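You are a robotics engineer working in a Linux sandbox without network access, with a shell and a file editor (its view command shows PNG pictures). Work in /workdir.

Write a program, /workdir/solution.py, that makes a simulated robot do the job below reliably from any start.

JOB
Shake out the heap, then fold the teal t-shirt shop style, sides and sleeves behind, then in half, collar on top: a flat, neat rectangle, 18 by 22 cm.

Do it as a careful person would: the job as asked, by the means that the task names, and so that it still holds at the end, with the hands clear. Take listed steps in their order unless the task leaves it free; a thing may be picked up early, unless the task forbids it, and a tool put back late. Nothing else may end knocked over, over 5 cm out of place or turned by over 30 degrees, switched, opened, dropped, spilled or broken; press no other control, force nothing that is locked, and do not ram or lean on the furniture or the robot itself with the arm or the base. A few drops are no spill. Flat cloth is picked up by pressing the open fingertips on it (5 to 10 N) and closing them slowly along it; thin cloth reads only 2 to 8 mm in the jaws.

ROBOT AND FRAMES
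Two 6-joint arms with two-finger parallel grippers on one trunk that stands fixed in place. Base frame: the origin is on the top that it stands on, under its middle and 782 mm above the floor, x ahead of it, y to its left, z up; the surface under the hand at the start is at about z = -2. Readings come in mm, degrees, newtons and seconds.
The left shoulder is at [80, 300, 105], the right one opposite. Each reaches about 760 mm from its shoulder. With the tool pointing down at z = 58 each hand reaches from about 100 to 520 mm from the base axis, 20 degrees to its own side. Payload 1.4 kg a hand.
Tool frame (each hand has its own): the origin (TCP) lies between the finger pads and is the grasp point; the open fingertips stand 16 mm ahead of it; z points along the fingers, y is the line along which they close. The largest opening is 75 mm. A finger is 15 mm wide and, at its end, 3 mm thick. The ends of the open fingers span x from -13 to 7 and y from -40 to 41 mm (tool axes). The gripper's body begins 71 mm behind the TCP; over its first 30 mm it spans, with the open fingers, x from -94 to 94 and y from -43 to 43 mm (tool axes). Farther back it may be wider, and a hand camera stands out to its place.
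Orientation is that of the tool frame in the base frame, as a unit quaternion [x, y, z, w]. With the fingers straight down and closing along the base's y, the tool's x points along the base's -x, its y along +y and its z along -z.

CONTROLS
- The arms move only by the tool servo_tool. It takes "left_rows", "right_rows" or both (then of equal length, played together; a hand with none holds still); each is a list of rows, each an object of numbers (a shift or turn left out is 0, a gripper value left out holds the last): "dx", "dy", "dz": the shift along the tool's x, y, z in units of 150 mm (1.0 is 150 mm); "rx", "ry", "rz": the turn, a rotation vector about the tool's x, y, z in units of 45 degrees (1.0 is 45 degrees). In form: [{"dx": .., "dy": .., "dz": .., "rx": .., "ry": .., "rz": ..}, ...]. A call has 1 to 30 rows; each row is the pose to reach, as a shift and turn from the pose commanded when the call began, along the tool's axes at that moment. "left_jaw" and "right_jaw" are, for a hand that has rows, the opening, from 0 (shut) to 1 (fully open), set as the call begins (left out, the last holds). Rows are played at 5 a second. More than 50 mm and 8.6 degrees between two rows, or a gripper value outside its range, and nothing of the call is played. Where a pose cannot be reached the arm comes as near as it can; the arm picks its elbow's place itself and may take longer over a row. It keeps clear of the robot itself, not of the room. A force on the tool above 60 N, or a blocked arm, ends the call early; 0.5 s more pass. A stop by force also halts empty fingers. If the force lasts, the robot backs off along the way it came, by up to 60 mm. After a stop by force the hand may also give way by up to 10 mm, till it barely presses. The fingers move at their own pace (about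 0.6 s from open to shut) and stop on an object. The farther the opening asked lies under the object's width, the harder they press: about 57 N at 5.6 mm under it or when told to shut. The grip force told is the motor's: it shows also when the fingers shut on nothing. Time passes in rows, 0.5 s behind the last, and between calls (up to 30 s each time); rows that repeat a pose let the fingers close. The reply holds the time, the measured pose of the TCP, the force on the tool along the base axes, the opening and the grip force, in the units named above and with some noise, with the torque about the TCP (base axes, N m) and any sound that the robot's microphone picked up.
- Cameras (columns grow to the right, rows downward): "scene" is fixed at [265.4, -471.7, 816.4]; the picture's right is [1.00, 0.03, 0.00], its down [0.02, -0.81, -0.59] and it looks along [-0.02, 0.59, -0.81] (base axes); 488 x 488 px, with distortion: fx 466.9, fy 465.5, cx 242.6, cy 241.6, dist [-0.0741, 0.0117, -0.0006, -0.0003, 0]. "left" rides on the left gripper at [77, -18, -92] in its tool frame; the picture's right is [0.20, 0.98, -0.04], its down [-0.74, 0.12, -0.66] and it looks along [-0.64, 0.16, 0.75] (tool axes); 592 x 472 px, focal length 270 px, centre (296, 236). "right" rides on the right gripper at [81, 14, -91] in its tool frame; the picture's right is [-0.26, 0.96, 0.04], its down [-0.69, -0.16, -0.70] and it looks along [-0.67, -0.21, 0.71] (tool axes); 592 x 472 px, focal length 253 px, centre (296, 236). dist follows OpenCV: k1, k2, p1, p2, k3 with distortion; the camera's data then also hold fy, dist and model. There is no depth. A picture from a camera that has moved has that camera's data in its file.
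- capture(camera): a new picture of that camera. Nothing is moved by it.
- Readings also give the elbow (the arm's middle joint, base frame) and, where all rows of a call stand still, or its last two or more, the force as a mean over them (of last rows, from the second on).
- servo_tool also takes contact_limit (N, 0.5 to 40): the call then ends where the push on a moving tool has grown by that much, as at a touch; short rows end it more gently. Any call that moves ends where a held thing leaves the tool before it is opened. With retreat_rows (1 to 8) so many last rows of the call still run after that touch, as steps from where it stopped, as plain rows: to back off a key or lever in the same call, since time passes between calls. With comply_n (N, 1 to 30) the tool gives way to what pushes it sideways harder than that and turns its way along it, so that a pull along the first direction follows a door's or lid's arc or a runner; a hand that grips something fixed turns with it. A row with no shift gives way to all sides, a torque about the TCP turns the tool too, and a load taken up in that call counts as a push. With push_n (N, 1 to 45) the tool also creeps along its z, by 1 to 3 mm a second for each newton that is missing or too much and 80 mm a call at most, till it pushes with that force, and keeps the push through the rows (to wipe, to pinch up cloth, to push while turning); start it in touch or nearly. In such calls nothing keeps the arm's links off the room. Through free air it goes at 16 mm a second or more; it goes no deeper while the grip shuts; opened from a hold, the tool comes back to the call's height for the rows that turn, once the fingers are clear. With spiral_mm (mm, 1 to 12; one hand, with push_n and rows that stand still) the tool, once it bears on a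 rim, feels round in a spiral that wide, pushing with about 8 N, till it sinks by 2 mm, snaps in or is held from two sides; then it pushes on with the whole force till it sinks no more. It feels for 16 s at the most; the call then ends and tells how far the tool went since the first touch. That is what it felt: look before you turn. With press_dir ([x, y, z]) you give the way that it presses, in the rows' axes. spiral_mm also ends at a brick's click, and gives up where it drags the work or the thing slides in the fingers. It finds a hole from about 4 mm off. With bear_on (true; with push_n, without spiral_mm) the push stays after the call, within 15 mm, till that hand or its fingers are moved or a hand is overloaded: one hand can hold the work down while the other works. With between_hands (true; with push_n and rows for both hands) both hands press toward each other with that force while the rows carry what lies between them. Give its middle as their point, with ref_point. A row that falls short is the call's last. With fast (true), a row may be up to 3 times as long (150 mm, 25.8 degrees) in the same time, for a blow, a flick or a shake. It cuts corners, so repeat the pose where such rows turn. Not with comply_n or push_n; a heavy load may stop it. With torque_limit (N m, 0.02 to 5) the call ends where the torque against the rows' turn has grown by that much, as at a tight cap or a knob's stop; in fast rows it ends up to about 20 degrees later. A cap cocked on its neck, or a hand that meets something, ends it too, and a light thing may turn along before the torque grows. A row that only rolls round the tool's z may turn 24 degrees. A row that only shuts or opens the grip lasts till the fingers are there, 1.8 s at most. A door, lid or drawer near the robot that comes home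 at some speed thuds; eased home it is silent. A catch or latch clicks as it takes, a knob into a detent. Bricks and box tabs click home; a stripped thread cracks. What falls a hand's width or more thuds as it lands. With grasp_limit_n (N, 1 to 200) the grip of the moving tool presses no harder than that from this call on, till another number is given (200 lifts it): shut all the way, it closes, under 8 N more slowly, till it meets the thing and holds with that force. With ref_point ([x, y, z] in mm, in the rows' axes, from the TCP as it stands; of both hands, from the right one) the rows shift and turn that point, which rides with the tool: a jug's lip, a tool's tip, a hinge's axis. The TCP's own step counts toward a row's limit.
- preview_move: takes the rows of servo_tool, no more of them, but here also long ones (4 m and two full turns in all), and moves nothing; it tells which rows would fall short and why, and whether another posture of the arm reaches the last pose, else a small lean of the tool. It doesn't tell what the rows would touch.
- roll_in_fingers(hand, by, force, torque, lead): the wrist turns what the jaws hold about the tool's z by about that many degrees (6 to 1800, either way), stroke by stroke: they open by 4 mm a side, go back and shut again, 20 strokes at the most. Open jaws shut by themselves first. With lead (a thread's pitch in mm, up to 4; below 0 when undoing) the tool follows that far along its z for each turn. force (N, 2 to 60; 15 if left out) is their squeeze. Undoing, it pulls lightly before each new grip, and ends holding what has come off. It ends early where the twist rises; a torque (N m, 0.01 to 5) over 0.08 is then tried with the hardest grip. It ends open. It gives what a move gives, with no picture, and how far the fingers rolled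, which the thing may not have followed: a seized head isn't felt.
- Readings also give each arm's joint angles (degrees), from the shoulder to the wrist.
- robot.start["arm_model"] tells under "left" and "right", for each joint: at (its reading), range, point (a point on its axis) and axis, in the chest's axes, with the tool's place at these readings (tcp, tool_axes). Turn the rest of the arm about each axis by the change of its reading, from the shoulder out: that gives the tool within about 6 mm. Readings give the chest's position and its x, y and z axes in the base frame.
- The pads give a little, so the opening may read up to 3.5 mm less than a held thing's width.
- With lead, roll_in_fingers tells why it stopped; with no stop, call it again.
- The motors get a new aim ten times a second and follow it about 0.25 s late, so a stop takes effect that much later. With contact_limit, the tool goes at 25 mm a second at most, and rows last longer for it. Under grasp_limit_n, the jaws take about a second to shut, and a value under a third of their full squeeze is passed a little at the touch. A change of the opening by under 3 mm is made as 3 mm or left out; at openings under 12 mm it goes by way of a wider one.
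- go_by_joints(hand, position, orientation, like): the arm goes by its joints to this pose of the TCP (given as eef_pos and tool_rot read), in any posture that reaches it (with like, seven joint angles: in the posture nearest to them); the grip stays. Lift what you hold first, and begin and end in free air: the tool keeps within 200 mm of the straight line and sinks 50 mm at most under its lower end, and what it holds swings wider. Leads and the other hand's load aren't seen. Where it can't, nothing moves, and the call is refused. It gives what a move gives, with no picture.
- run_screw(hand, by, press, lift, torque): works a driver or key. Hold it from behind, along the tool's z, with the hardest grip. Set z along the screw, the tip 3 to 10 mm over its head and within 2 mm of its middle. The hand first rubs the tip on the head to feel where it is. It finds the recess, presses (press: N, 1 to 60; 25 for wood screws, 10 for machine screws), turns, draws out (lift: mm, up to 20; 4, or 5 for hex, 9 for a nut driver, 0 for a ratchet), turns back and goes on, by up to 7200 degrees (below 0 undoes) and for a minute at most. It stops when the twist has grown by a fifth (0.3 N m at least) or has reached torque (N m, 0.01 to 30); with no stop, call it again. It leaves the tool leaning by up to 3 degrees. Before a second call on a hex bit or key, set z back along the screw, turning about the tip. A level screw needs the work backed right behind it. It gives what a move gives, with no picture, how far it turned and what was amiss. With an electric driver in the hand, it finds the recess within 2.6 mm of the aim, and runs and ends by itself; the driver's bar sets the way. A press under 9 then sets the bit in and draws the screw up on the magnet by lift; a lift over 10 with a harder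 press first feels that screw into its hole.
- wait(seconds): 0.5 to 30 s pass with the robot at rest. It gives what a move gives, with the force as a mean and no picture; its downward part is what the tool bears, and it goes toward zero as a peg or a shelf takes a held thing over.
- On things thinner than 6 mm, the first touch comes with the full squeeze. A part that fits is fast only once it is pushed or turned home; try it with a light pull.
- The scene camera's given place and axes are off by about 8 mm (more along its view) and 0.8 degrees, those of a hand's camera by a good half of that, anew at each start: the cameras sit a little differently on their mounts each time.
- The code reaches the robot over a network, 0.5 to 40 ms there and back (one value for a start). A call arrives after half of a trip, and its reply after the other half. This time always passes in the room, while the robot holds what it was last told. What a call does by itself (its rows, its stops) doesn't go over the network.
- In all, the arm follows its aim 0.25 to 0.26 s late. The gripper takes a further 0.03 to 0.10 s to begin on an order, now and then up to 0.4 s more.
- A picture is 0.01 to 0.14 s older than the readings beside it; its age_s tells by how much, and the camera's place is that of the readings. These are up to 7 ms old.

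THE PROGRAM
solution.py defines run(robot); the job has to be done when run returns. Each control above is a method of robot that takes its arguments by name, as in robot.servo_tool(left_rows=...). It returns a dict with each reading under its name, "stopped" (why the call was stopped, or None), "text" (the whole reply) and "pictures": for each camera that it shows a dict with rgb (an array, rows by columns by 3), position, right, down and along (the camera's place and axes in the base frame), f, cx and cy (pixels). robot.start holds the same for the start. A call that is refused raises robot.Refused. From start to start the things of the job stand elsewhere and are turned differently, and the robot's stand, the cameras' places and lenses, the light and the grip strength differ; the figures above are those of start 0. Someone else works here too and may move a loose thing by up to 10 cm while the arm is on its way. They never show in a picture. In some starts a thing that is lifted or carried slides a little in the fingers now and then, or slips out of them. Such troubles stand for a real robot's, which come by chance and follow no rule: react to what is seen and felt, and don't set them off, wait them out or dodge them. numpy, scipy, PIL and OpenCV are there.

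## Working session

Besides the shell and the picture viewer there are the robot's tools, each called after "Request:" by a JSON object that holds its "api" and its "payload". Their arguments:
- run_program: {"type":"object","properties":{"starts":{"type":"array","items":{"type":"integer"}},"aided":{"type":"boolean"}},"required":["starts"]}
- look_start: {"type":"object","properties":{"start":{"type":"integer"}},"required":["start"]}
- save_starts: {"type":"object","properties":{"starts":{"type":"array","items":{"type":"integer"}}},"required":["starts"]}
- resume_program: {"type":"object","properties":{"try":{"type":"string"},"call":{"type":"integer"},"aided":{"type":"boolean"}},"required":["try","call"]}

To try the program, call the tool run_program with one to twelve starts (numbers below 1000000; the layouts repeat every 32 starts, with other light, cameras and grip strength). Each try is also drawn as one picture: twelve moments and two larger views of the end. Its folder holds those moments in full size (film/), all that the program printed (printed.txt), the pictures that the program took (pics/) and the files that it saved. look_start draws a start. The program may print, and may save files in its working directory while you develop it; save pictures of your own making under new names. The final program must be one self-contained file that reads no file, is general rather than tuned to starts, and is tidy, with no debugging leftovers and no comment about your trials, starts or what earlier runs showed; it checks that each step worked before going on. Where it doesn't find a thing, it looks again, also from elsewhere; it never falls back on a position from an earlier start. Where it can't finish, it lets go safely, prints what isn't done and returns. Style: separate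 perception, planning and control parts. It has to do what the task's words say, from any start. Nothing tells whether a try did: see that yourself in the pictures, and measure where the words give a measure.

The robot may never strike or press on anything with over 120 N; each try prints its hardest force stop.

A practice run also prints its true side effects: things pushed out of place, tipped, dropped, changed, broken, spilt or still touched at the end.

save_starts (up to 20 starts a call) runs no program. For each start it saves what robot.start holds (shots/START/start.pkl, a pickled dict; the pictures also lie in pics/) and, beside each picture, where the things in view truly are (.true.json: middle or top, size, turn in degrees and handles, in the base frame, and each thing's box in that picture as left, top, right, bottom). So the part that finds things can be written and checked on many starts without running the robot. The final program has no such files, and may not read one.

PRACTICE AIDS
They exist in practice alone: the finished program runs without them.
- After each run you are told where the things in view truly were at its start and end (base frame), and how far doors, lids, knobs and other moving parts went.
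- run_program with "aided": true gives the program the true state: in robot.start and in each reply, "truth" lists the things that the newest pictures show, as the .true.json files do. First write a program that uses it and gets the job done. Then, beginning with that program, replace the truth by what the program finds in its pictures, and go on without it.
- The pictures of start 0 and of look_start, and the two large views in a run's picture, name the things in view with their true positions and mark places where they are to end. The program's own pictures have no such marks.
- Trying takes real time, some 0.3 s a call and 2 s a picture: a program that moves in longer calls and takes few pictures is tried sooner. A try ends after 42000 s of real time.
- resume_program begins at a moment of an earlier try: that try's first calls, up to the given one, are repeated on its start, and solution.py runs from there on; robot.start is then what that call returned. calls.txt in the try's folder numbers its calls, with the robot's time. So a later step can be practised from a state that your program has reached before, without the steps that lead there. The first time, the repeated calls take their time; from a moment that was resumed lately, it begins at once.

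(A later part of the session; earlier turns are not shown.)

```bash
cd /workdir && cat src/25_cloth.py src/30_motion.py
```

```text
# ======================================================================================================
# Perception: the shirt on the table
# ======================================================================================================

def tints(rgb):
    """Logarithmic green-over-red and blue-over-green of a picture."""
    level = np.log(np.asarray(rgb, np.float32) + 8)
    return level[..., 1] - level[..., 0], level[..., 2] - level[..., 1]


def is_teal(rgb):
    green, blue = tints(rgb)
    return (green > 0.14) & (blue > -0.55 * green - 0.02) & (blue < 0.7 * green)


def is_foreign(rgb):
    """Colours that the wooden table does not have."""
    green, blue = tints(rgb)
    return (green > 0.1) | (green + blue > 0.35)


def is_robot(rgb):
    green, blue = tints(rgb)
    return (np.abs(green) < 0.13) & (np.abs(blue) < 0.15) & (rgb.mean(-1) < 105)


def largest_part(mask):
    count, labels, stats, _ = cv2.connectedComponentsWithStats(mask.astype(np.uint8))
    return labels == 1 + np.argmax(stats[1:, cv2.CC_STAT_AREA]) if count > 1 else np.zeros_like(mask, bool)


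def outline_of(mask, spacing=4.0):
    """The outer edge of a map mask as evenly spaced places, anticlockwise seen from above."""
    contours, _ = cv2.findContours(mask.astype(np.uint8), cv2.RETR_EXTERNAL, cv2.CHAIN_APPROX_NONE)
    edge = ndimage.gaussian_filter1d(cell_to_xy(max(contours, key=len)[:, 0]), 1.5, axis=0, mode="wrap")
    edge = np.vstack([edge, edge[:1]])
    way = np.r_[0, np.cumsum(norm(np.diff(edge, axis=0)))]
    at = np.linspace(0, way[-1], max(int(way[-1] / spacing), 8), endpoint=False)
    return np.c_[np.interp(at, way, edge[:, 0]), np.interp(at, way, edge[:, 1])]


def sample(image, xy):
    cells = np.round(xy_to_cell(xy)).astype(int)
    return image[np.clip(cells[..., 1], 0, MAP_SHAPE[0] - 1), np.clip(cells[..., 0], 0, MAP_SHAPE[1] - 1)]


def normals_of(outline, reach=3):
    """Outward directions along an anticlockwise outline."""
    along = np.roll(outline, -reach, 0) - np.roll(outline, reach, 0)
    return np.c_[along[:, 1], -along[:, 0]] / np.maximum(norm(along), 1e-9)[:, None]


def distance_to(mask):
    return CELL * np.minimum(cv2.distanceTransform((~mask).astype(np.uint8), cv2.DIST_L2, 5), 500)


def paint(polygon):
    return cv2.fillPoly(np.zeros(MAP_SHAPE, np.uint8), [np.round(8 * xy_to_cell(polygon)).astype(np.int32)], 1, shift=3) > 0


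class Cloth:
    """The shirt's footprint on the table, merged from several views, and the other things round it."""

    def __init__(self, views, table):
        self.views = views
        self.layers = [(rgb, seen & ~is_robot(rgb)) for rgb, seen in (view.on_plane(table + 4) for view in views)]
        self.looks = sum(seen.astype(int) for _, seen in self.layers)
        self.teal = largest_part(grow(grow(self._agreed(is_teal, 2), 4), -4))
        self.mask = ndimage.binary_fill_holes(self.teal)
        self.print_area = np.sum(grow(self.mask & ~self.teal & (self.looks > 0), -4)) * CELL ** 2
        self.others = self._agreed(is_foreign, 8) & ~grow(self.mask, 8)
        self.standing = self.others & self._agreed(lambda rgb: tints(rgb)[1] > 0.1, 6)
        self.area = self.mask.sum() * CELL ** 2
        if self.area > 0:
            self.middle = np.array([MAP_X[self.mask].mean(), MAP_Y[self.mask].mean()], float)
            self.outline = outline_of(self.mask)
            self.normals = normals_of(self.outline)

    def _agreed(self, test, least):
        votes = sum((test(rgb) & seen).astype(int) for rgb, seen in self.layers)
        return grow(grow(votes > 0.6 * self.looks, -least), least)

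    def fully_seen(self):
        return self.area > 0 and np.mean(sample(self.looks, self.outline + 12 * self.normals) < 2) < 0.03

    def ends(self):
        """The two places on the edge that lie farthest apart."""
        apart = norm(self.outline[:, None] - self.outline)
        return self.outline[list(np.unravel_index(apart.argmax(), apart.shape))]

    def inward(self, xy, radius=45.0):
        """The direction from a place on the edge into the cloth."""
        near = self.mask & (np.hypot(MAP_X - xy[0], MAP_Y - xy[1]) < radius)
        return unit(np.array([MAP_X[near].mean(), MAP_Y[near].mean()]) - xy if near.any() else self.middle - xy)

    def corners(self, radius=40.0):
        """Places where the edge juts out, each with the angle that the cloth fills round it."""
        kernel = disc(radius).astype(np.float32)
        filled = 2 * np.pi * sample(cv2.filter2D(self.mask.astype(np.float32), -1, kernel / kernel.sum()), self.outline)
        filled = ndimage.gaussian_filter1d(filled, 1.0, mode="wrap")
        sharpest = (filled == ndimage.minimum_filter1d(filled, 19, mode="wrap")) & (filled < np.radians(160))
        return list(zip(self.outline[sharpest], filled[sharpest]))

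    def tip_near(self, xy, direction, radius):
        """The edge's farthest place in a direction, within a radius of xy, or None."""
        near = self.outline[norm(self.outline - xy) < radius]
        return near[np.argmax(near @ direction)] if len(near) else None


# Half of the flat shirt, as (across, from the hem up); the other half is its mirror image.
HEM_CORNER, ARMPIT, CUFF_LOW, CUFF_HIGH, SHOULDER_END, NECK_SIDE, NECK = HALF_SHIRT = np.array(
    [[156.0, 0], [156, 250], [193, 231], [245, 306], [153, 377], [53, 430], [0, 419]])
PATTERN = np.vstack([HALF_SHIRT, HALF_SHIRT[-2::-1] * [-1, 1]])
PATTERN_AREA = cv2.contourArea(PATTERN.astype(np.float32))
PATTERN_MIDDLE = np.array([0.0, 215.0])
PATTERN_EDGE = np.vstack([np.linspace(a, b, int(norm(b - a) / 4), endpoint=False)
                          for a, b in zip(PATTERN, np.roll(PATTERN, -1, 0))])
PATTERN_NORMALS = normals_of(PATTERN_EDGE, 2)


class Layout:
    """Where the flat pattern lies on the table: its middle, the heading from collar to hem, and its size."""

    def __init__(self, middle, hemward, scale=1.0):
        self.middle, self.hemward, self.scale = np.asarray(middle, float), hemward, scale
        self.axes = np.array([across(bearing(hemward)), -bearing(hemward)])

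    def place(self, points):
        return self.middle + self.scale * (np.asarray(points, float) - PATTERN_MIDDLE) @ self.axes

    def local(self, xy):
        return PATTERN_MIDDLE + (xy - self.middle) @ self.axes.T / self.scale


class Match:
    """The layout of the pattern that best explains a footprint, and how well it does."""

    def __init__(self, cloth):
        self.cloth = cloth
        self.layout = max(map(self._refine, self._guesses()), key=self._score)
        self.inside = paint(self.layout.place(PATTERN))
        self.cover = np.sum(self.inside & cloth.mask) / self.inside.sum()
        self.spill = np.sum(cloth.mask & ~grow(self.inside, 8)) / self.inside.sum()
        self.on_edge = self._agreement(self.layout) > 0.5
        self.is_open = self.cover > 0.62 and self.on_edge.mean() > 0.33
        self.face_up = bool(cloth.print_area > 400) if self.is_open else None

    def follows(self, a, b):
        """The share of the pattern's edge from corner a to corner b along which the cloth's edge runs."""
        return self.on_edge[norm(PATTERN_EDGE - a) + norm(PATTERN_EDGE - b) < norm(a - b) + 0.1].mean()

    def hem_shows(self):
        sides = [self.follows(HEM_CORNER * (side, 1), ARMPIT * (side, 1)) for side in (1, -1)]
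        return self.cover > 0.42 and self.spill < 0.06 and self.follows(-HEM_CORNER, HEM_CORNER) > 0.6 and min(sides) > 0.3

    def edge_at(self, point, is_corner):
        """The place on the cloth's edge that stands for a point of the pattern."""
        xy = self.layout.place(point)
        beyond = xy + 40 * is_corner * unit(xy - self.layout.middle)
        return self.cloth.outline[norm(self.cloth.outline - beyond).argmin()]

    def _guesses(self, count=12, step=8.0):
        outline, normals = self.cloth.outline[::2] - self.cloth.middle, self.cloth.normals[::2]
        bins = np.arange(-240, 241, step)
        peaks = []
        for hemward in np.radians(np.arange(0, 360, 4)):
            trial = Layout((0, 0), hemward)
            i, j = np.nonzero(normals @ (PATTERN_NORMALS[::2] @ trial.axes).T > np.cos(np.radians(15)))
            shifts = outline[i] - trial.place(PATTERN_EDGE[::2])[j]
            votes = cv2.GaussianBlur(np.histogram2d(*shifts.T, bins=(bins, bins))[0], (0, 0), 1.2)
            _, top, _, cell = cv2.minMaxLoc(votes.T)
            peaks.append((top, Layout(self.cloth.middle + bins[list(cell)] + step / 2, hemward)))
        tops = np.array([top for top, _ in peaks])
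        best = np.flatnonzero(tops == ndimage.maximum_filter1d(tops, 3, mode="wrap"))
        return [peaks[k][1] for k in best[np.argsort(-tops[best])][:count]]

    def _pairs(self, layout):
        """For each place on the pattern's edge: the offset to the cloth's edge, and how alike they run."""
        edge, normals = layout.place(PATTERN_EDGE), PATTERN_NORMALS @ layout.axes
        nearest = cKDTree(self.cloth.outline).query(edge)[1]
        alike = np.clip((np.sum(normals * self.cloth.normals[nearest], 1) - 0.8) / 0.15, 0, 1)
        return edge, normals, self.cloth.outline[nearest] - edge, alike

    def _refine(self, layout):
        for tolerance in (20, 14, 10, 7, 7):
            edge, normals, offset, alike = self._pairs(layout)
            arm = edge - layout.middle
            jacobian = np.c_[normals, arm[:, 0] * normals[:, 1] - arm[:, 1] * normals[:, 0], np.sum(arm * normals, 1)]
            weighted = jacobian.T * alike * np.exp(-0.5 * (norm(offset) / tolerance) ** 2)
            prior = np.array([0.5, 0.5, 1e4, 1e6])
            change = np.linalg.solve(weighted @ jacobian + np.diag(prior),
                                     weighted @ np.sum(offset * normals, 1) + prior * [0, 0, 0, 1 - layout.scale])
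            layout = Layout(layout.middle + change[:2], layout.hemward + change[2],
                            np.clip(layout.scale + change[3], 0.93, 1.07))
        return layout

    def _agreement(self, layout):
        _, _, offset, alike = self._pairs(layout)
        return alike * np.exp(-0.5 * (norm(offset) / 10) ** 2)

    def _score(self, layout):
        spill = np.sum(self.cloth.mask & ~paint(layout.place(PATTERN))) * CELL ** 2
        return self._agreement(layout).mean() - 2 * spill / PATTERN_AREA


# ======================================================================================================
# Planning: postures and paths
# ======================================================================================================

ARM_GAP, HOVER = 25.0, 70.0
ROW_SHIFT, ROW_TURN = 48.0, np.radians(8.3)
WRIST_GRID = np.radians(list(itertools.product(range(1, 86, 12), range(-45, 46, 15), range(-96, 97, 16))))
WRIST_NUDGES = np.radians(list(itertools.product(range(-9, 10, 3), repeat=3)))
Grip = collections.namedtuple("Grip", "xy axes")


def tool_axes(facing, lean=0.0):
    """Fingers down with the camera looking toward the heading `facing`, then swung out that way by `lean`."""
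    return rz(facing) @ ry(np.pi - lean)


def posture(hand, degrees):
    return np.radians(degrees) * MIRROR[hand]


PARKED = {hand: posture(hand, (20, -25, 88, 85, 30, -100)) for hand in HANDS}


class Space:
    """Knows where the arms may be, and finds postures and paths there."""

    def __init__(self, calibration):
        self.arms = {hand: calibration.arm(hand) for hand in HANDS}
        self.table = calibration.table

    def margin(self, hand, q):
        """Least room between an arm and the table, the mast, its own foot and axis, and the room's sides."""
        arm = self.arms[hand]
        balls = arm.balls(q)
        ahead, radii = balls[:FIRST_ARM_BALL], BALL_RADII[:FIRST_ARM_BALL]
        foot = np.vstack([balls[-6:-2], arm.base + UP * 20, arm.base + UP * 60])
        low = balls[:, 2] - BALL_RADII < 300
        return min((ahead[2:, 2] - radii[2:]).min() - self.table + 8,
                   (norm(balls[:, :2]) - BALL_RADII - np.where(balls[:, 2] - BALL_RADII < 90, 66, 36)).min(),
                   (norm(ahead[:, None] - foot) - radii[:, None]).min() - 44,
                   norm((balls[0] - arm.base)[:2]) - 150,
                   (balls[WRIST_BALL] - arm.base)[:2] @ bearing(q[0]) - 55,
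                   385 - (np.abs(balls[low, 1]) + BALL_RADII[low]).max())

    def gap(self, joints):
        return gap_between(*(self.arms[hand].balls(joints[hand]) for hand in HANDS))

    def outward(self, hand, place):
        return heading(place[:2] - self.arms[hand].base[:2])

    def solve(self, hand, place, axes):
        q = self.arms[hand].solve(np.asarray(place, float), axes)
        return q if q is not None and self.margin(hand, q) > 0 else None

    def nearest(self, hand, place, axes):
        """Joints for a place, with the tool turned away from the wanted axes as little as the arm needs."""
        best = self.solve(hand, place, axes)
        if best is not None:
            return best
        wrists = WRIST_GRID
        for _ in range(2):
            joints, tools = self.arms[hand].solve_place(place, wrists)
            usable = allowed(joints)
            likeness = np.sum(tools[usable] * axes * [0.2, 0.4, 1.0], axis=(1, 2)) - 0.2 * joints[usable, 4] ** 2
            best = next((q for q in joints[usable][np.argsort(-likeness)[:800]] if self.margin(hand, q) > 0), None)
            if best is None:
                raise Setback("a place is out of reach")
            wrists = best[3:] + WRIST_NUDGES
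        return best

    def touching(self, xy, axes, height=0.0):
        """The TCP's place when the fingertips stand over xy, `height` above the table."""
        tips = FINGER_TIP @ axes.T
        return np.r_[xy - tips.mean(0)[:2], self.table + height - tips[:, 2].min()]

    def over(self, hand, xy, axes, height):
        """Joints that put the fingertips over xy, with the tool as near to the wanted axes as may be."""
        for _ in range(2):
            q = self.nearest(hand, self.touching(np.asarray(xy, float), axes, height), axes)
            axes = self.arms[hand].pose(q)[1]
        return q

    def stations(self, grips, height):
        return {hand: self.over(hand, *grip, height) for hand, grip in grips.items()}

    def pinches(self, hand, xy, closing, slack=np.radians(30), lean=np.radians(10)):
        """Grips at xy with the jaws about along `closing`, best first, with their costs."""
        found = []
        for flip, twist in itertools.product((-1, 1), np.arange(-slack, slack + 1e-6, np.radians(15))):
            facing = heading(closing) + flip * np.pi / 2 + twist
            for tilt in sorted(np.radians(np.arange(-30, 41, 5)), key=lambda a: abs(a - lean)):
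                axes = tool_axes(facing, tilt)
                q = self.solve(hand, self.touching(xy, axes, -6), axes)
                if q is not None and self.solve(hand, self.touching(xy, axes, 25), axes) is not None:
                    found.append((abs(twist) + abs(tilt - lean) + 0.25 * q[5] ** 2, Grip(xy, axes)))
                    break
        return sorted(found, key=lambda item: item[0])

    def path(self, start, goal, straight=True, pace=1.0):
        """Rows of joints for both arms from start to goal; with `straight` the TCPs keep to lines."""
        def between(hand, s):
            q = start[hand] + s * (goal[hand] - start[hand])
            if straight and s < 1:
                a, b = ends[hand]
                on_line = self.arms[hand].solve_place(a + s * (b - a), q[None, 3:])[0][0]
                return on_line if allowed(on_line) else q
            return q

        def strain(hand, rows):
            poses = [NOMINAL[hand].pose(q) for q in rows]
            return max(max(norm(b[0] - a[0]) / (ROW_SHIFT * pace), turn_between(a[1], b[1]) / (ROW_TURN * max(pace, 1)))
                       for a, b in zip(poses, poses[1:]))

        ends = {hand: [self.arms[hand].pose(q[hand])[0] for q in (start, goal)] for hand in goal}
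        count = 1
        while count < 200:
            rows = {hand: [between(hand, k / count) for k in range(1, count + 1)] for hand in goal}
            worst = max(strain(hand, [start[hand]] + rows[hand]) for hand in goal)
            if worst <= 1:
                return [{**start, **{hand: rows[hand][k] for hand in goal}} for k in range(count)]
            count = max(count + 1, int(count * worst))
        if straight:
            return self.path(start, goal, False, pace)
        raise Setback("no path was found")

    def is_clear(self, start, rows):
        """Whether rows keep their distances, or at least come no nearer than the start is."""
        least_gap = min(ARM_GAP, self.gap(start) - 3)
        least = {hand: min(0.0, self.margin(hand, start[hand])) - 6 for hand in HANDS}
        return all(self.gap(row) > least_gap and all(self.margin(hand, row[hand]) > least[hand] for hand in HANDS)
                   for row in rows)

    def detour(self, start, goal, straight, pace, depth=3):
        """A path that is bent, where an arm would be cramped on it, by turning the tool."""
        rows = self.path(start, goal, straight, pace)
        room = [min(self.margin(hand, row[hand]) for hand in goal) for row in rows[:-1]]
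        if depth and min(room, default=0) < -4:
            with contextlib.suppress(Setback):
                worst = rows[np.argmin(room)]
                via = {hand: self.nearest(hand, *self.arms[hand].pose(worst[hand])) for hand in goal}
                return (self.detour(start, via, straight, pace, depth - 1)
                        + self.detour({**start, **via}, goal, straight, pace, depth - 1))
        return rows

    def route(self, start, stations, straight=True, pace=1.0):
        rows = []
        for goal in stations:
            rows += self.detour(rows[-1] if rows else start, goal, straight, pace)
        return rows
```

```bash
cd /workdir && cat src/35_places.py src/38_choice.py
```

```text
# ======================================================================================================
# Planning: where the shirt is laid
# ======================================================================================================

def excess(value, limit, tolerance):
    return np.maximum((value - limit) / tolerance, 0) ** 2


class Ground:
    """Maps of how badly each place suits lying cloth, a pinch or letting go; 1 is about the limit."""

    def __init__(self, cloth):
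        self.to_others = distance_to(cloth.others)
        to_mast = np.hypot(MAP_X, MAP_Y)
        reach = {hand: np.hypot(MAP_X - arm.base[0], MAP_Y - arm.base[1]) for hand, arm in NOMINAL.items()}
        self.lying = (excess(to_mast, 90, -30) + sum(excess(r, 110, -45) for r in reach.values())
                      + excess(MAP_X, 555, 35) + excess(MAP_X, 80, -50) + excess(np.abs(MAP_Y), 350, 35)
                      + 0.15 * excess(self.to_others, 20, -20) + excess(distance_to(cloth.standing), 45, -25))
        self.drop, self.pinch = {}, {}
        for hand, arm in NOMINAL.items():
            past_mast = (arm.base[0] * SIDE[hand] * -MAP_Y + abs(arm.base[1]) * MAP_X) / np.maximum(reach[hand], 1)
            cramped = (excess(reach[hand], 225, -55) + excess(reach[OTHER[hand]], 220, -60) + excess(to_mast, 190, -60)
                       + excess(past_mast, 150, -45) * (reach[hand] > 230) + excess(np.abs(MAP_Y), 260, 45))
            self.drop[hand] = cramped + excess(reach[hand], 520, 100)
            self.pinch[hand] = cramped + excess(reach[hand], 450, 120) + excess(self.to_others, 85, -45)
        self.pinch[None] = np.minimum(*self.pinch.values())

    def best_layouts(self, headings, shape, needs):
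        """For each heading the best layout and its cost, cheapest first. `needs` pairs maps with pattern points."""
        middles = np.array(list(itertools.product(range(200, 440, 10), range(-100, 230, 10))), float)
        found = []
        for hemward in headings:
            turned = Layout((0, 0), hemward)
            cost = sample(self.lying, middles[:, None] + turned.place(shape)).max(1) ** 2
            for image, point in needs:
                cost = cost + sample(image, middles + turned.place(point)) ** 2
            cost = np.sqrt(cost) + 1e-4 * norm(middles - (320, 50))
            found.append((cost.min(), Layout(middles[cost.argmin()], hemward)))
        return sorted(found, key=lambda item: item[0])


class Hold:
    """Both hands carry the shirt. The hold's frame has x forward and the left hand on its y axis."""

    def __init__(self, space, grips, cloth_middle):
        self.space, self.grips = space, grips
        line = grips["left"].xy - grips["right"].xy
        self.middle, self.span = grips["right"].xy + line / 2, norm(line)
        self.turn = wrap(heading(line) - np.pi / 2)
        self.axes = {hand: rz(-self.turn) @ grips[hand].axes for hand in HANDS}
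        self.cloth_side = np.sign((cloth_middle - self.middle) @ bearing(self.turn))

    def at(self, middle, height, turn=0.0, slack=0.0, flip=0.0):
        """Joints of both arms. With `flip` 1 the jaws' line is mirrored, as when the shirt is turned over."""
        sideways = across(bearing(turn)) * (self.span - slack) / 2
        for apart in np.radians([0, 8, 16, 24, 32]):
            joints = {hand: self.space.over(hand, middle + SIDE[hand] * sideways, rz(turn) @ rx(-SIDE[hand] * apart)
                                            @ rz(-2 * flip * wrap(heading(axes[:, 1]), np.pi / 2)) @ axes, height)
                      for hand, axes in self.axes.items()}
            if self.space.gap(joints) > ARM_GAP + 3:
                return joints
        raise Setback("the arms would meet")

    def flips(self, lay):
        return float(self.cloth_side == lay.sense)

    def aloft(self, lay, ahead=0.0, slack=10.0):
        """Where the shirt hangs free to be shaken."""
        return self.at(SHAKE_SPOT + (ahead, 0), max(lay.depth + 80, 430), 0.0, slack, self.flips(lay) / 2)

    def lifting(self, lay):
        return [self.at(self.middle + share * (SHAKE_SPOT - self.middle), height, (1 - share) * self.turn, 10 * share,
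                        share * self.flips(lay) / 2) for share, height in ((0.2, 70), (0.5, 160), (0.8, 280))] + [self.aloft(lay)]

    def can_lift(self, lay):
        with contextlib.suppress(Setback):
            start = self.space.stations(self.grips, 10)
            return self.space.is_clear(start, self.space.route(start, self.lifting(lay)))
        return False

    def way_down(self, lay):
        """Rows from aloft to the start of a lay, those of the lay, and whether it swings; None if there is no way."""
        with contextlib.suppress(Setback):
            space, start = self.space, self.aloft(lay)
            first, swing, rest = lay.legs(self)
            lead, rows = space.route(start, [first]), space.route(first, swing, pace=3)
            rows += space.route(rows[-1] if rows else first, rest)
            if space.is_clear(start, lead + rows):
                return lead, rows, bool(swing)
        return None


class Lay:
    """The path that lays a hanging shirt down: it ends with the hold's middle at `end`, going along `way`."""

    # Rows of a swing, as (ahead of its turning point, above the height at which the shirt just touches).
    SWING = np.array([(230, 75), (115, 75), (0, 65), (0, 45), (15, -35), (55, -150), (110, -235)])

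    def __init__(self, layout, held, shape):
        ends = {hand: layout.place(point) for hand, point in held.items()}
        self.layout, self.end = layout, (ends["left"] + ends["right"]) / 2
        self.turn = wrap(heading(ends["left"] - ends["right"]) - np.pi / 2)
        ahead = (layout.place(shape) - self.end) @ bearing(self.turn)
        self.sense = -np.sign(ahead.mean())
        self.way, self.depth = self.sense * bearing(self.turn), np.abs(ahead).max()

    def legs(self, hold):
        """The station to start from, those of the swing (none where there is room to drag), and the slow ones."""
        def station(back, height, share=0.5):
            return hold.at(self.end - back * self.way, height, self.turn, flip=share * hold.flips(self))

        landing = [station(75, 50, 1), station(0, 10, 1)]
        for back in np.arange(self.depth + 20, self.depth - 150, -15):
            try:
                if back >= self.depth - 10:
                    return (station(back, self.depth + 45), [],
                            [station(back - 10, self.depth - 10), station(back / 2, self.depth / 2 - 15)] + landing)
                swing = [station(back - ahead, self.depth + above * min(1, self.depth / 425))
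                         for ahead, above in self.SWING]
                return swing[0], swing[1:], landing
            except Setback:
                continue
        raise Setback("there is no room to lay the shirt down")


# ======================================================================================================
# Planning: where to take the shirt in order to spread it
# ======================================================================================================

OTHER_SIDE = np.array([-1.0, 1.0])
SHAKE_SPOT = np.array([310.0, 20.0])
MOST_TURN = np.radians(112)
CUFF = (CUFF_LOW + CUFF_HIGH) / 2
COLLAR_GRIP = np.array([68.0, 408.0])
SHOULDER_GRIP = NECK_SIDE + 0.7 * (SHOULDER_END - NECK_SIDE)
SHOULDER_CLOSING = [0.0]
Move = collections.namedtuple("Move", "name grips lays")


def jaw_clear(ground, grip, opening=50):
    fingers = grip.xy + np.outer([-1, 0, 1], grip.axes[:2, 1]) * opening / 2
    return sample(ground.to_others, fingers).min() > 16


def grip_choices(space, ground, targets, slack):
    """Grips for all hands in `targets` (hand: place and closing line) that leave the arms apart, best first."""
    options = []
    for hand, (xy, closing) in targets.items():
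        options.append([])
        for lean in np.radians([10, 30]):
            for cost, grip in space.pinches(hand, xy, closing, slack, lean):
                with contextlib.suppress(Setback):
                    if jaw_clear(ground, grip):
                        balls = [space.arms[hand].balls(space.over(hand, *grip, height)) for height in (0, HOVER)]
                        options[-1].append((cost + 2 * lean, grip, balls))
    for choice in sorted(itertools.product(*options), key=lambda choice: sum(option[0] for option in choice)):
        _, grips, balls = zip(*choice)
        if len(grips) == 1 or min(map(gap_between, *balls)) > ARM_GAP + 3:
            yield dict(zip(targets, grips))


class Planner:
    """Chooses the next way to take and lay the shirt, from what is seen of it and where it was held last."""

    def __init__(self, space, cloth, last_move=None, last_held=()):
        self.space, self.cloth, self.last_move, self.last_held = space, cloth, last_move, last_held
        self.ground, self.match = Ground(cloth), Match(cloth)

    def moves(self):
        """All feasible moves, the most promising first."""
        yield from self._pattern_moves()
        by_ends = self._by_tips("ends", self.cloth.ends(), 270)
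        if self.last_move == "end" and self.cloth.area < 0.42 * PATTERN_AREA:
            yield from by_ends
        if len(self.last_held) == 2 or self.cloth.area > 0.42 * PATTERN_AREA:
            for tips in self._neighbouring_corners():
                yield from self._by_tips("corners", tips, 410)
        if self.last_move == "end":
            yield from by_ends
        yield from self._draws()

    def _tip_target(self, tip):
        inward = self.cloth.inward(tip)
        return tip + 14 * inward, across(inward)

    def _novelty(self, xy):
        """How far places lie from the line along which the shirt was held last."""
        if not self.last_held:
            return np.full(np.shape(xy)[:-1], 100.0)
        return cKDTree(np.linspace(self.last_held[0], self.last_held[-1], 40)).query(xy)[0]

    def _draws(self):
        """One-handed lifts by the place that hung lowest, or else by one that is easy to get at."""
        outline = self.cloth.outline
        merit = self._novelty(outline) if self.last_held else -0.3 * norm(outline - SHAKE_SPOT)
        costs = {hand: 20 * sample(self.ground.pinch[hand], outline) - merit for hand in HANDS}
        offered = []
        for _, k, hand in sorted((costs[hand][k], k, hand) for hand in HANDS for k in range(len(outline)))[:300]:
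            if all(norm(outline[k] - xy) > 40 for xy in offered):
                targets = {hand: self._tip_target(outline[k])}
                for grips in itertools.islice(grip_choices(self.space, self.ground, targets, np.pi / 2), 1):
                    offered.append(outline[k])
                    yield Move("end" if self.last_held else "heap", grips, [])

    def _neighbouring_corners(self):
        """Pairs of sharp corners, not both held before, with about a hem's length of straight edge between them."""
        pairs, edge = [], cKDTree(self.cloth.outline)
        hull = cv2.convexHull(self.cloth.outline.astype(np.float32))
        corners = [(tip, angle) for tip, angle in self.cloth.corners() if cv2.pointPolygonTest(hull, tuple(tip), True) < 8]
        for (a, angle_a), (b, angle_b) in itertools.combinations(corners, 2):
            novelty = self._novelty(np.array([a, b])).max()
            if 170 < norm(a - b) < 400 and novelty > 45:
                bulge = edge.query(np.linspace(a, b, 20))[0].mean()
                pairs.append((angle_a + angle_b + bulge / 15 + abs(norm(a - b) - 300) / 120 - novelty / 150, (a, b)))
        return [tips for _, tips in sorted(pairs, key=lambda pair: pair[0])[:4]]

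    def _by_tips(self, name, tips, depth):
        half = norm(tips[0] - tips[1]) / 2 + 20
        shape = np.array([(-half, 0), (half, 0), (100, depth), (-100, depth)])
        held = dict(zip(HANDS, shape))
        needs = [(self.ground.pinch[hand], held[hand]) for hand in HANDS]
        needs += [(self.ground.pinch[None], point) for point in shape[2:] if depth < 300]
        layouts = self.ground.best_layouts(np.radians(range(160, 221, 10)), shape, needs)
        lays = [(cost, Lay(target, held, shape)) for cost, target in layouts]
        yield from self._feasible(name, [(dict(zip(hands, map(self._tip_target, tips))), lays) for hands in (HANDS, HANDS[::-1])])

    def _pattern_moves(self):
        """Holds by hem, shoulders or a side, where the shirt's shape shows them."""
        match, options = self.match, []
        if not (match.is_open or match.hem_shows()):
            return
        for name, points, penalty in (("hem", (HEM_CORNER, HEM_CORNER * OTHER_SIDE), 0),
                                      ("shoulders", (SHOULDER_GRIP, SHOULDER_GRIP * OTHER_SIDE), 0),
                                      ("side", (HEM_CORNER, CUFF_HIGH), 50),
                                      ("side", (HEM_CORNER * OTHER_SIDE, CUFF_HIGH * OTHER_SIDE), 50))[:4 if match.is_open else 1]:
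            tips = [match.edge_at(point, name != "shoulders") for point in points]
            miss = norm(match.layout.place(points) - tips).max()
            if miss > 110:
                continue
            targets = [self._tip_target(tip) for tip in tips]
            if name == "shoulders":
                targets = [(xy, bearing(heading(closing) + SHOULDER_CLOSING[0])) for xy, closing in targets]
            aims = [(False, self._final_layouts, 0)] if match.is_open and (name == "hem" or name == "shoulders" and miss < 22) else []
            for face_up, layouts, detour in aims + [(True, self._staging_layouts, 25), (None, self._turning_layouts, 110)]:
                cost = miss + penalty + detour + 60 * (name == self.last_move)
                options.append((cost, self._by_pattern(name, points, targets, face_up, layouts)))
        for _, moves in sorted(options, key=lambda option: option[0]):
            yield from moves

    def _final_layouts(self, held):
        """Layouts, face down, in which the shirt can be folded."""
        ground, needs = self.ground, []
        for hand in HANDS:
            side = np.array([SIDE[hand], 1])
            needs += [(ground.drop[hand], held[hand]), (ground.pinch[hand], CUFF * side),
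                      (ground.pinch[hand], COLLAR_GRIP * side), (ground.drop[hand], (COLLAR_GRIP[0], 15) * side)]
        return ground.best_layouts(np.radians([-10, 0, 10]), PATTERN_EDGE[::8], needs)

    def _staging_layouts(self, held):
        """Layouts, face up, from which each hand gets the hem corner that it needs for turning the shirt over."""
        needs = [(self.ground.drop[hand], held[hand]) for hand in HANDS]
        needs += [(self.ground.pinch[hand], (HEM_CORNER + (-10, 10)) * (-SIDE[hand], 1)) for hand in HANDS]
        return self.ground.best_layouts(np.radians(range(110, 221, 10)), PATTERN_EDGE[::8], needs)

    def _turning_layouts(self, held):
        """Layouts from which the hands get one side of the shirt, by which it can be turned round."""
        found = []
        for hand, side in itertools.product(HANDS, (1, OTHER_SIDE)):
            needs = [(self.ground.drop[holder], held[holder]) for holder in HANDS]
            needs += [(self.ground.pinch[hand], HEM_CORNER * side), (self.ground.pinch[OTHER[hand]], CUFF_HIGH * side)]
            found += self.ground.best_layouts(SIDE[hand] * np.radians(range(50, 141, 10)), PATTERN_EDGE[::8], needs)
        return found

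    def _by_pattern(self, name, points, targets, face_up, layouts):
        known = None not in (face_up, self.match.face_up)
        mirrors = [1 if face_up == self.match.face_up else OTHER_SIDE] if known else [1, OTHER_SIDE]
        options = []
        for hands in (HANDS, HANDS[::-1]):
            holds = [{hand: point * mirror for hand, point in zip(hands, points)} for mirror in mirrors]
            options.append((dict(zip(hands, targets)),
                            [(cost, Lay(target, held, PATTERN)) for held in holds for cost, target in layouts(held)]))
        yield from self._feasible(name, options)

    def _feasible(self, name, options):
        """The first move that can be made, from options of pinch targets with the lays that may follow them."""
        def turn(option):
            return abs(wrap(heading(option[0]["left"][0] - option[0]["right"][0]) - np.pi / 2))

        for targets, lays in sorted((option for option in options if turn(option) < MOST_TURN), key=turn):
            lays = [lay for cost, lay in sorted(lays, key=lambda item: item[0] + 0.3 * item[1].turn ** 2)
                    if cost < 3 and abs(lay.turn) < MOST_TURN][:6]
            for grips in itertools.islice(grip_choices(self.space, self.ground, targets, np.pi / 2), 2 if lays else 0):
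                hold = Hold(self.space, grips, self.cloth.middle)
                for k, lay in enumerate(lays):
                    if hold.can_lift(lay) and hold.way_down(lay):
                        yield Move(name, grips, lays[k:])
                        return


# ======================================================================================================
# Planning: folds
# ======================================================================================================

FOLDED_WIDTH, FOLDED_LENGTH = 180.0, 220.0


class Fold:
    """Carries pinched cloth in a low arc over a line, given by a place on it and the direction `over` it."""

    def __init__(self, space, grips, place, over, arch, landing):
        self.space, self.grips, self.place, self.over = space, grips, place, over
        self.arch, self.landing = arch, landing

    def at(self, share, shift=(0, 0), rise=0.0):
        joints = {}
        for hand, (xy, axes) in self.grips.items():
            radius, angle = (self.place - xy) @ self.over, share * np.pi
            mirrored = rz(-2 * share * wrap(heading(axes[:, 1]) - heading(self.over), np.pi / 2)) @ axes
            joints[hand] = self.space.over(hand, xy + self.over * radius * (1 - np.cos(angle)) + shift, mirrored,
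                                           8 + (self.landing - 8) * share + self.arch * radius * np.sin(angle) + rise)
        return joints

    def arc(self):
        return [self.at(share) for share in np.linspace(0, 1, 15)[1:]]

    def is_feasible(self):
        with contextlib.suppress(Setback):
            start = {**PARKED, **self.at(0)}
            return self.space.is_clear(start, self.space.route(start, self.arc() + [self.at(1, 30 * self.over, 60)]))
        return False
```

```bash
cd /workdir && cat src/40_control.py src/45_skills.py dev/wrap.py
```

```text
# ======================================================================================================
# Control
# ======================================================================================================

ROW_KEYS = ("dx", "dy", "dz", "rx", "ry", "rz")
LOOKOUT = (-14, -18, 82, 85, 30, -112)
SURVEY = ((-15, -20, 105, 85, 0, -30), (5, 0, 80, 85, 30, -85), (-10, 10, 58, 85, 20, -112))
VIEWPOINTS = (LOOKOUT, (0, 8, 58, 85, 15, -100), (8, -12, 72, 85, 0, -70), (-25, -10, 75, 85, 10, -112))


class Rig:
    """Moves the arms and takes pictures; keeps track of what is commanded."""

    def __init__(self, robot):
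        self.robot = robot
        self.reading = robot.start
        self.calibration = Calibration()
        self.space = Space(self.calibration)
        self.joints = {hand: NOMINAL[hand].read(self.reading) for hand in HANDS}
        self.jaws = {hand: 1.0 for hand in HANDS}
        self.is_adrift = True

    def pose(self, hand):
        return self.space.arms[hand].pose(self.joints[hand])

    def place(self, hand):
        return self.pose(hand)[0]

    def width(self, hand):
        return self.reading[hand + "_width"]

    def lag(self, hand):
        """How far the tool rests off its command."""
        return np.array(self.reading[hand + "_eef_pos"]) - NOMINAL[hand].pose(self.joints[hand])[0]

    def holds(self, hand):
        return self.jaws[hand] == 0 and self.width(hand) > 0.6

    def view(self, camera):
        picture = self.robot.capture(camera=camera)["pictures"][camera]
        return self.calibration.correct(View(camera, picture, self.reading))

    def anchor(self):
        """Commands the present postures as absolute poses, since rows only count from what was commanded last."""
        for hand in HANDS if self.is_adrift else ():
            place, axes = NOMINAL[hand].pose(self.joints[hand])
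            self.reading = self.robot.go_by_joints(hand=hand, position=place.tolist(),
                                                   orientation=Rotation.from_matrix(axes).as_quat().tolist())
        self.is_adrift = False

    def play(self, rows, jaws=None, **options):
        jaws = jaws or {}
        self.jaws.update(jaws)
        for first in range(0, len(rows), 30):
            batch, call = rows[first:first + 30], dict(options)
            moving = [hand for hand in HANDS if hand in jaws or any(row[hand] is not self.joints[hand] for row in batch)]
            for hand in moving or HANDS:
                origin, frame = NOMINAL[hand].pose(self.joints[hand])
                steps = [np.r_[frame.T @ (place - origin) / 150, Rotation.from_matrix(frame.T @ axes).as_rotvec(True) / 45]
                         for place, axes in (NOMINAL[hand].pose(row[hand]) for row in batch)]
                call[hand + "_rows"] = [dict(zip(ROW_KEYS, np.round(step, 6).tolist())) for step in steps]
                if hand in jaws:
                    call[hand + "_jaw"] = jaws[hand]
            self.reading = self.robot.servo_tool(**call)
            self.joints = dict(batch[-1])
            if self.reading["stopped"] or "out of reach" in self.reading["text"]:
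                self.joints = {hand: NOMINAL[hand].read(self.reading) for hand in HANDS}
                self.is_adrift = True
                raise Setback("a move ended early")

    def follow(self, rows, jaws=None, fast=False):
        if not self.space.is_clear(self.joints, rows):
            raise Setback("the way is not clear")
        self.play(rows, jaws, **({"fast": True} if fast else {}))

    def move(self, *stations, jaws=None, straight=True, pace=1.0):
        self.follow(self.space.route(self.joints, stations, straight, pace), jaws, pace > 1)

    def travel(self, goal, jaws=None):
        """Takes empty hands through free air, one after the other or by way of the side where they would meet."""
        each = [{hand: q} for hand, q in goal.items()]
        parked = {hand: PARKED[hand] for hand in HANDS if not self.holds(hand)}
        for stations, straight in itertools.product(([goal], each, each[::-1], [parked, goal], [parked] + each,
                                                     [parked] + each[::-1]), (False, True)):
            rows = self.space.route(self.joints, stations, straight, 2)
            if self.space.is_clear(self.joints, rows):
                return self.play(rows, jaws, fast=True)
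        raise Setback("the way is not clear")

    def pause(self, seconds):
        self.reading = self.robot.wait(seconds=seconds)

    def set_jaws(self, jaws):
        self.play([self.joints], jaws)

    def views_from(self, degrees, shut=True):
        self.travel({hand: posture(hand, degrees) for hand in HANDS}, dict.fromkeys(HANDS, 0.0) if shut else None)
        return [self.view(hand) for hand in HANDS]

    def calibrate(self):
        self.anchor()
        views = [view for degrees in SURVEY + (LOOKOUT,) for view in self.views_from(degrees)] + [self.view("scene")]
        if not self.calibration.fit(views):
            raise Setback("the cameras could not be calibrated")
        self.space = Space(self.calibration)

    def look(self):
        """Looks at the table with both hands' cameras, from further places while the shirt's edge is partly hidden."""
        self.anchor()
        views = []
        for degrees in VIEWPOINTS:
            views += self.views_from(degrees, shut=bool(views))
            cloth = Cloth(views, self.space.table)
            if len(views) > 2 and cloth.fully_seen():
                break
        if cloth.area < 0.08 * PATTERN_AREA:
            raise Setback("the shirt is not in sight")
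        return cloth


class Handler:
    """Handles cloth: pinches, lifts, shakes, lays and lets go."""

    PRESS_DEPTH, PRESS_FORCE, TAUT_LAG = 4.0, 11.0, 6.0

    def __init__(self, rig):
        self.rig, self.space = rig, rig.space

    def check_held(self, hands):
        if not all(self.rig.holds(hand) for hand in hands):
            raise Setback("the cloth is not in the fingers")

    def check_unmoved(self, cloth, hand, xy):
        """Compares a close view of a grip's surroundings with the footprint that the grip was planned on."""
        rgb, seen = self.rig.view(hand).on_plane(self.space.table + 4)
        near = seen & (np.hypot(MAP_X - xy[0], MAP_Y - xy[1]) < 90)
        wrong = np.where(is_teal(rgb), ~grow(cloth.mask | cloth.others, 35), grow(cloth.teal, -18))
        if np.sum(wrong & near) > 0.12 * near.sum():
            raise Setback("the shirt has been moved")

    def pinch(self, cloth, grips, opening=44):
        """Presses the open fingers on the table and shuts them."""
        rig = self.rig
        depths = dict.fromkeys(grips, self.PRESS_DEPTH)

        def pressed():
            return {hand: self.space.over(hand, *grip, -depths[hand]) for hand, grip in grips.items()}

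        above = self.space.stations(grips, HOVER if cloth.area > 0.3 * PATTERN_AREA else HOVER + 40)
        if self.space.gap({**rig.joints, **above}) < 3 * ARM_GAP:
            above = {**PARKED, **above}
        rig.travel(above, dict.fromkeys(grips, opening / JAW_SPAN))
        for hand, grip in grips.items():
            self.check_unmoved(cloth, hand, grip.xy)
        rig.move(*(self.space.stations(grips, height) for height in (35, 20, 11, 3)), pressed())
        for _ in range(3):
            missing = {hand: self.PRESS_FORCE - rig.reading[hand + "_wrist_force"][2] for hand in grips}
            if max(missing.values()) < 0:
                break
            depths = {hand: depths[hand] + np.clip((missing[hand] + 3) / 2.5, 0, 5) for hand in grips}
            rig.move(pressed())
        rig.set_jaws(dict.fromkeys(grips, 0.0))
        rig.move(self.space.stations(grips, 0), self.space.stations(grips, 10))
        self.check_held(grips)

    def let_go(self, hands, away=(0, 0), opening=38):
        rig = self.rig
        rig.set_jaws(dict.fromkeys(hands, opening / JAW_SPAN))
        poses = {hand: rig.pose(hand) for hand in hands}
        rig.move(*({hand: self.space.nearest(hand, place + np.r_[away, rise], axes) for hand, (place, axes) in poses.items()}
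                   for rise in (12, HOVER)))
        return [place[:2] for place, _ in poses.values()]

    def carry_out(self, cloth, move):
        """Makes a move that spreads the shirt. Returns the places at which the hands let go."""
        self.pinch(cloth, move.grips)
        if len(move.grips) == 2:
            return self.spread(Hold(self.space, move.grips, cloth.middle), move.lays)
        self.rig.move(self.space.stations(move.grips, 60))
        return self.draw_out(*move.grips)

    def draw_out(self, hand):
        """Lifts the shirt by one place till it hangs, and lays it across the table."""
        rig = self.rig
        rig.travel({OTHER[hand]: PARKED[OTHER[hand]]})
        way = [(np.array([280.0, SIDE[hand] * y]), height) for y, height in
               ((100, 330), (-110, 500), (-160, 410), (20, 190), (200, 50), (230, 25))]
        rig.move(*({hand: self.space.over(hand, xy, tool_axes(self.space.outward(hand, xy)), height)} for xy, height in way))
        self.check_held([hand])
        return self.let_go([hand], opening=50)

    def stretch(self, hold, lay):
        """Draws the hands apart till the cloth between them is straight."""
        def pull():
            return self.rig.lag("right")[1] - self.rig.lag("left")[1]

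        while pull() < self.TAUT_LAG and hold.span < 540:
            hold.span += 15
            self.rig.move(hold.aloft(lay))
            self.check_held(HANDS)
        hold.span -= 14 + max(pull(), 0)

    def shake(self, hold, lay):
        fore, back, rest = (hold.aloft(lay, ahead) for ahead in (55, -55, 0))
        self.rig.move(*[fore, fore, back, back] * 3, rest, rest, rest, pace=3)
        self.check_held(HANDS)

    def spread(self, hold, lays):
        """Lifts the shirt with both hands, stretches and shakes it, and lays it down."""
        rig = self.rig
        rig.move(*hold.lifting(lays[0]))
        self.check_held(HANDS)
        self.stretch(hold, lays[0])
        self.shake(hold, lays[0])
        for hold.span, lay in itertools.product(hold.span - np.array([0, 30, 70, 120]), lays):
            way = hold.way_down(lay)
            if way:
                lead, rows, swings = way
                rig.follow(self.space.route(rig.joints, [hold.aloft(lay)]) + lead)
                rig.pause(2.0 if swings else 1.0)
                rig.follow(rows, fast=swings)
                return self.let_go(HANDS, 12 * lay.way)
        raise Setback("there is no room to lay the shirt down")

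    def fold(self, cloth, fold, opening):
        rig = self.rig
        self.pinch(cloth, fold.grips, opening)
        rig.move(*fold.arc())
        self.check_held(fold.grips)
        for camera in HANDS + ("scene",):
            rig.view(camera)
        rig.set_jaws(dict.fromkeys(fold.grips, 30 / JAW_SPAN))
        rig.move(*(fold.at(1, onward * fold.over, rise) for onward, rise in ((12, 4), (28, 14), (30, 60))))

    def recover(self):
        """Lowers whatever is held to the table, lets go and lifts both hands clear."""
        rig = self.rig
        holding = [hand for hand in HANDS if rig.holds(hand)]
        with contextlib.suppress(Setback):
            if len(holding) == 1 and rig.place(*holding)[2] > 150:
                self.draw_out(*holding)
        for height in (50, 150):
            lifted = {hand: Grip(np.clip(rig.place(hand)[:2], (260, -120), (330, 120)), rig.pose(hand)[1])
                      for hand in HANDS if rig.holds(hand) and rig.place(hand)[2] > height + 60}
            with contextlib.suppress(Setback):
                if lifted:
                    rig.move({**PARKED, **self.space.stations(lifted, height)} if len(lifted) == len(holding)
                             else self.space.stations(lifted, height))
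        rig.set_jaws(dict.fromkeys(HANDS, 0.6))
        for _, hand in itertools.product(range(3), HANDS):
            place, axes = rig.pose(hand)
            with contextlib.suppress(Setback):
                if place[2] < 100:
                    homeward = 15 * unit(np.r_[(280, 200 * SIDE[hand]) - place[:2], 0])
                    rig.play(self.space.route(rig.joints, [{hand: self.space.nearest(hand, place + 40 * UP + homeward, axes)}]))



# ---------------- development wrapper ----------------
import time as _time, pickle as _pickle, builtins as _b, traceback as _tb
np.set_printoptions(precision=1, suppress=True, linewidth=200)
cv2.setNumThreads(1)
_STATE = dict(n=0, truth=None, t0=_time.time())
def print(*a):
    with open('log.txt', 'a') as f: _b.print(*a, file=f)
def truth():
    return _STATE['truth']
class _Logged:
    def __init__(s, robot):
        s.robot = robot; s.start = robot.start; s.Refused = robot.Refused; s.last = robot.start
        if 'left_eef_pos' not in s.start: s.start = s.wait(seconds=0.5)
        s.note(s.start)
    def note(s, r):
        t = [t for t in (r.get('truth') or []) if 'shirt' in t['name']]
        if t: _STATE['truth'] = t[0]
        return t[0] if t else None
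    def __getattr__(s, name):
        def call(**k):
            _STATE['n'] += 1; n = _STATE['n']
            r = getattr(s.robot, name)(**k); t = s.note(r)
            if name == 'capture':
                pic = dict(r['pictures'][k['camera']]); pic['rgb'] = cv2.imencode('.png', pic['rgb'])[1]
                _pickle.dump(dict(cam=k['camera'], pic=pic, read={a: b for a, b in s.last.items() if a not in ('pictures', 'truth')}, truth=t), open('cap%03d.pkl' % n, 'wb'))
            elif 'left_eef_pos' in r:
                s.last = r
                f = lambda v: '[' + ' '.join('%.0f' % x for x in v) + ']'
                print('  #%d t%.1f w%.0f' % (n, r['t'], _time.time() - _STATE['t0']), *['%s%s F%s w%.1f' % (h[0], f(r[h + '_eef_pos']), f(r[h + '_wrist_force']), r[h + '_width']) for h in HANDS],
                      ('| ' + ''.join(map(f, t['own_corners'] + [t['neck']])) + ' %.2f %.0f' % (t['lies_open'], t['top_z'])) if t else '')
                extra = [l for l in r['text'].split('\n') if not l.startswith(('left_', 'right_', 't:', 'chest', 'stops so')) and 'joints allow' not in l]
                if extra: print('     !', *extra)
            return r
        return call
_fit = Calibration.fit
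def _fit2(self, views):
    ok = _fit(self, views); np.save('cal.npy', self.values); print('calibrated', ok, 'table %.1f' % self.table, np.degrees(self.values[1:7]), np.degrees(self.values[13:19])); return ok
Calibration.fit = _fit2
_run = run
def run(robot):
    try: _run(_Logged(robot))
    except Exception:
        print(_tb.format_exc()); _b.print(_tb.format_exc()[-300:])
```

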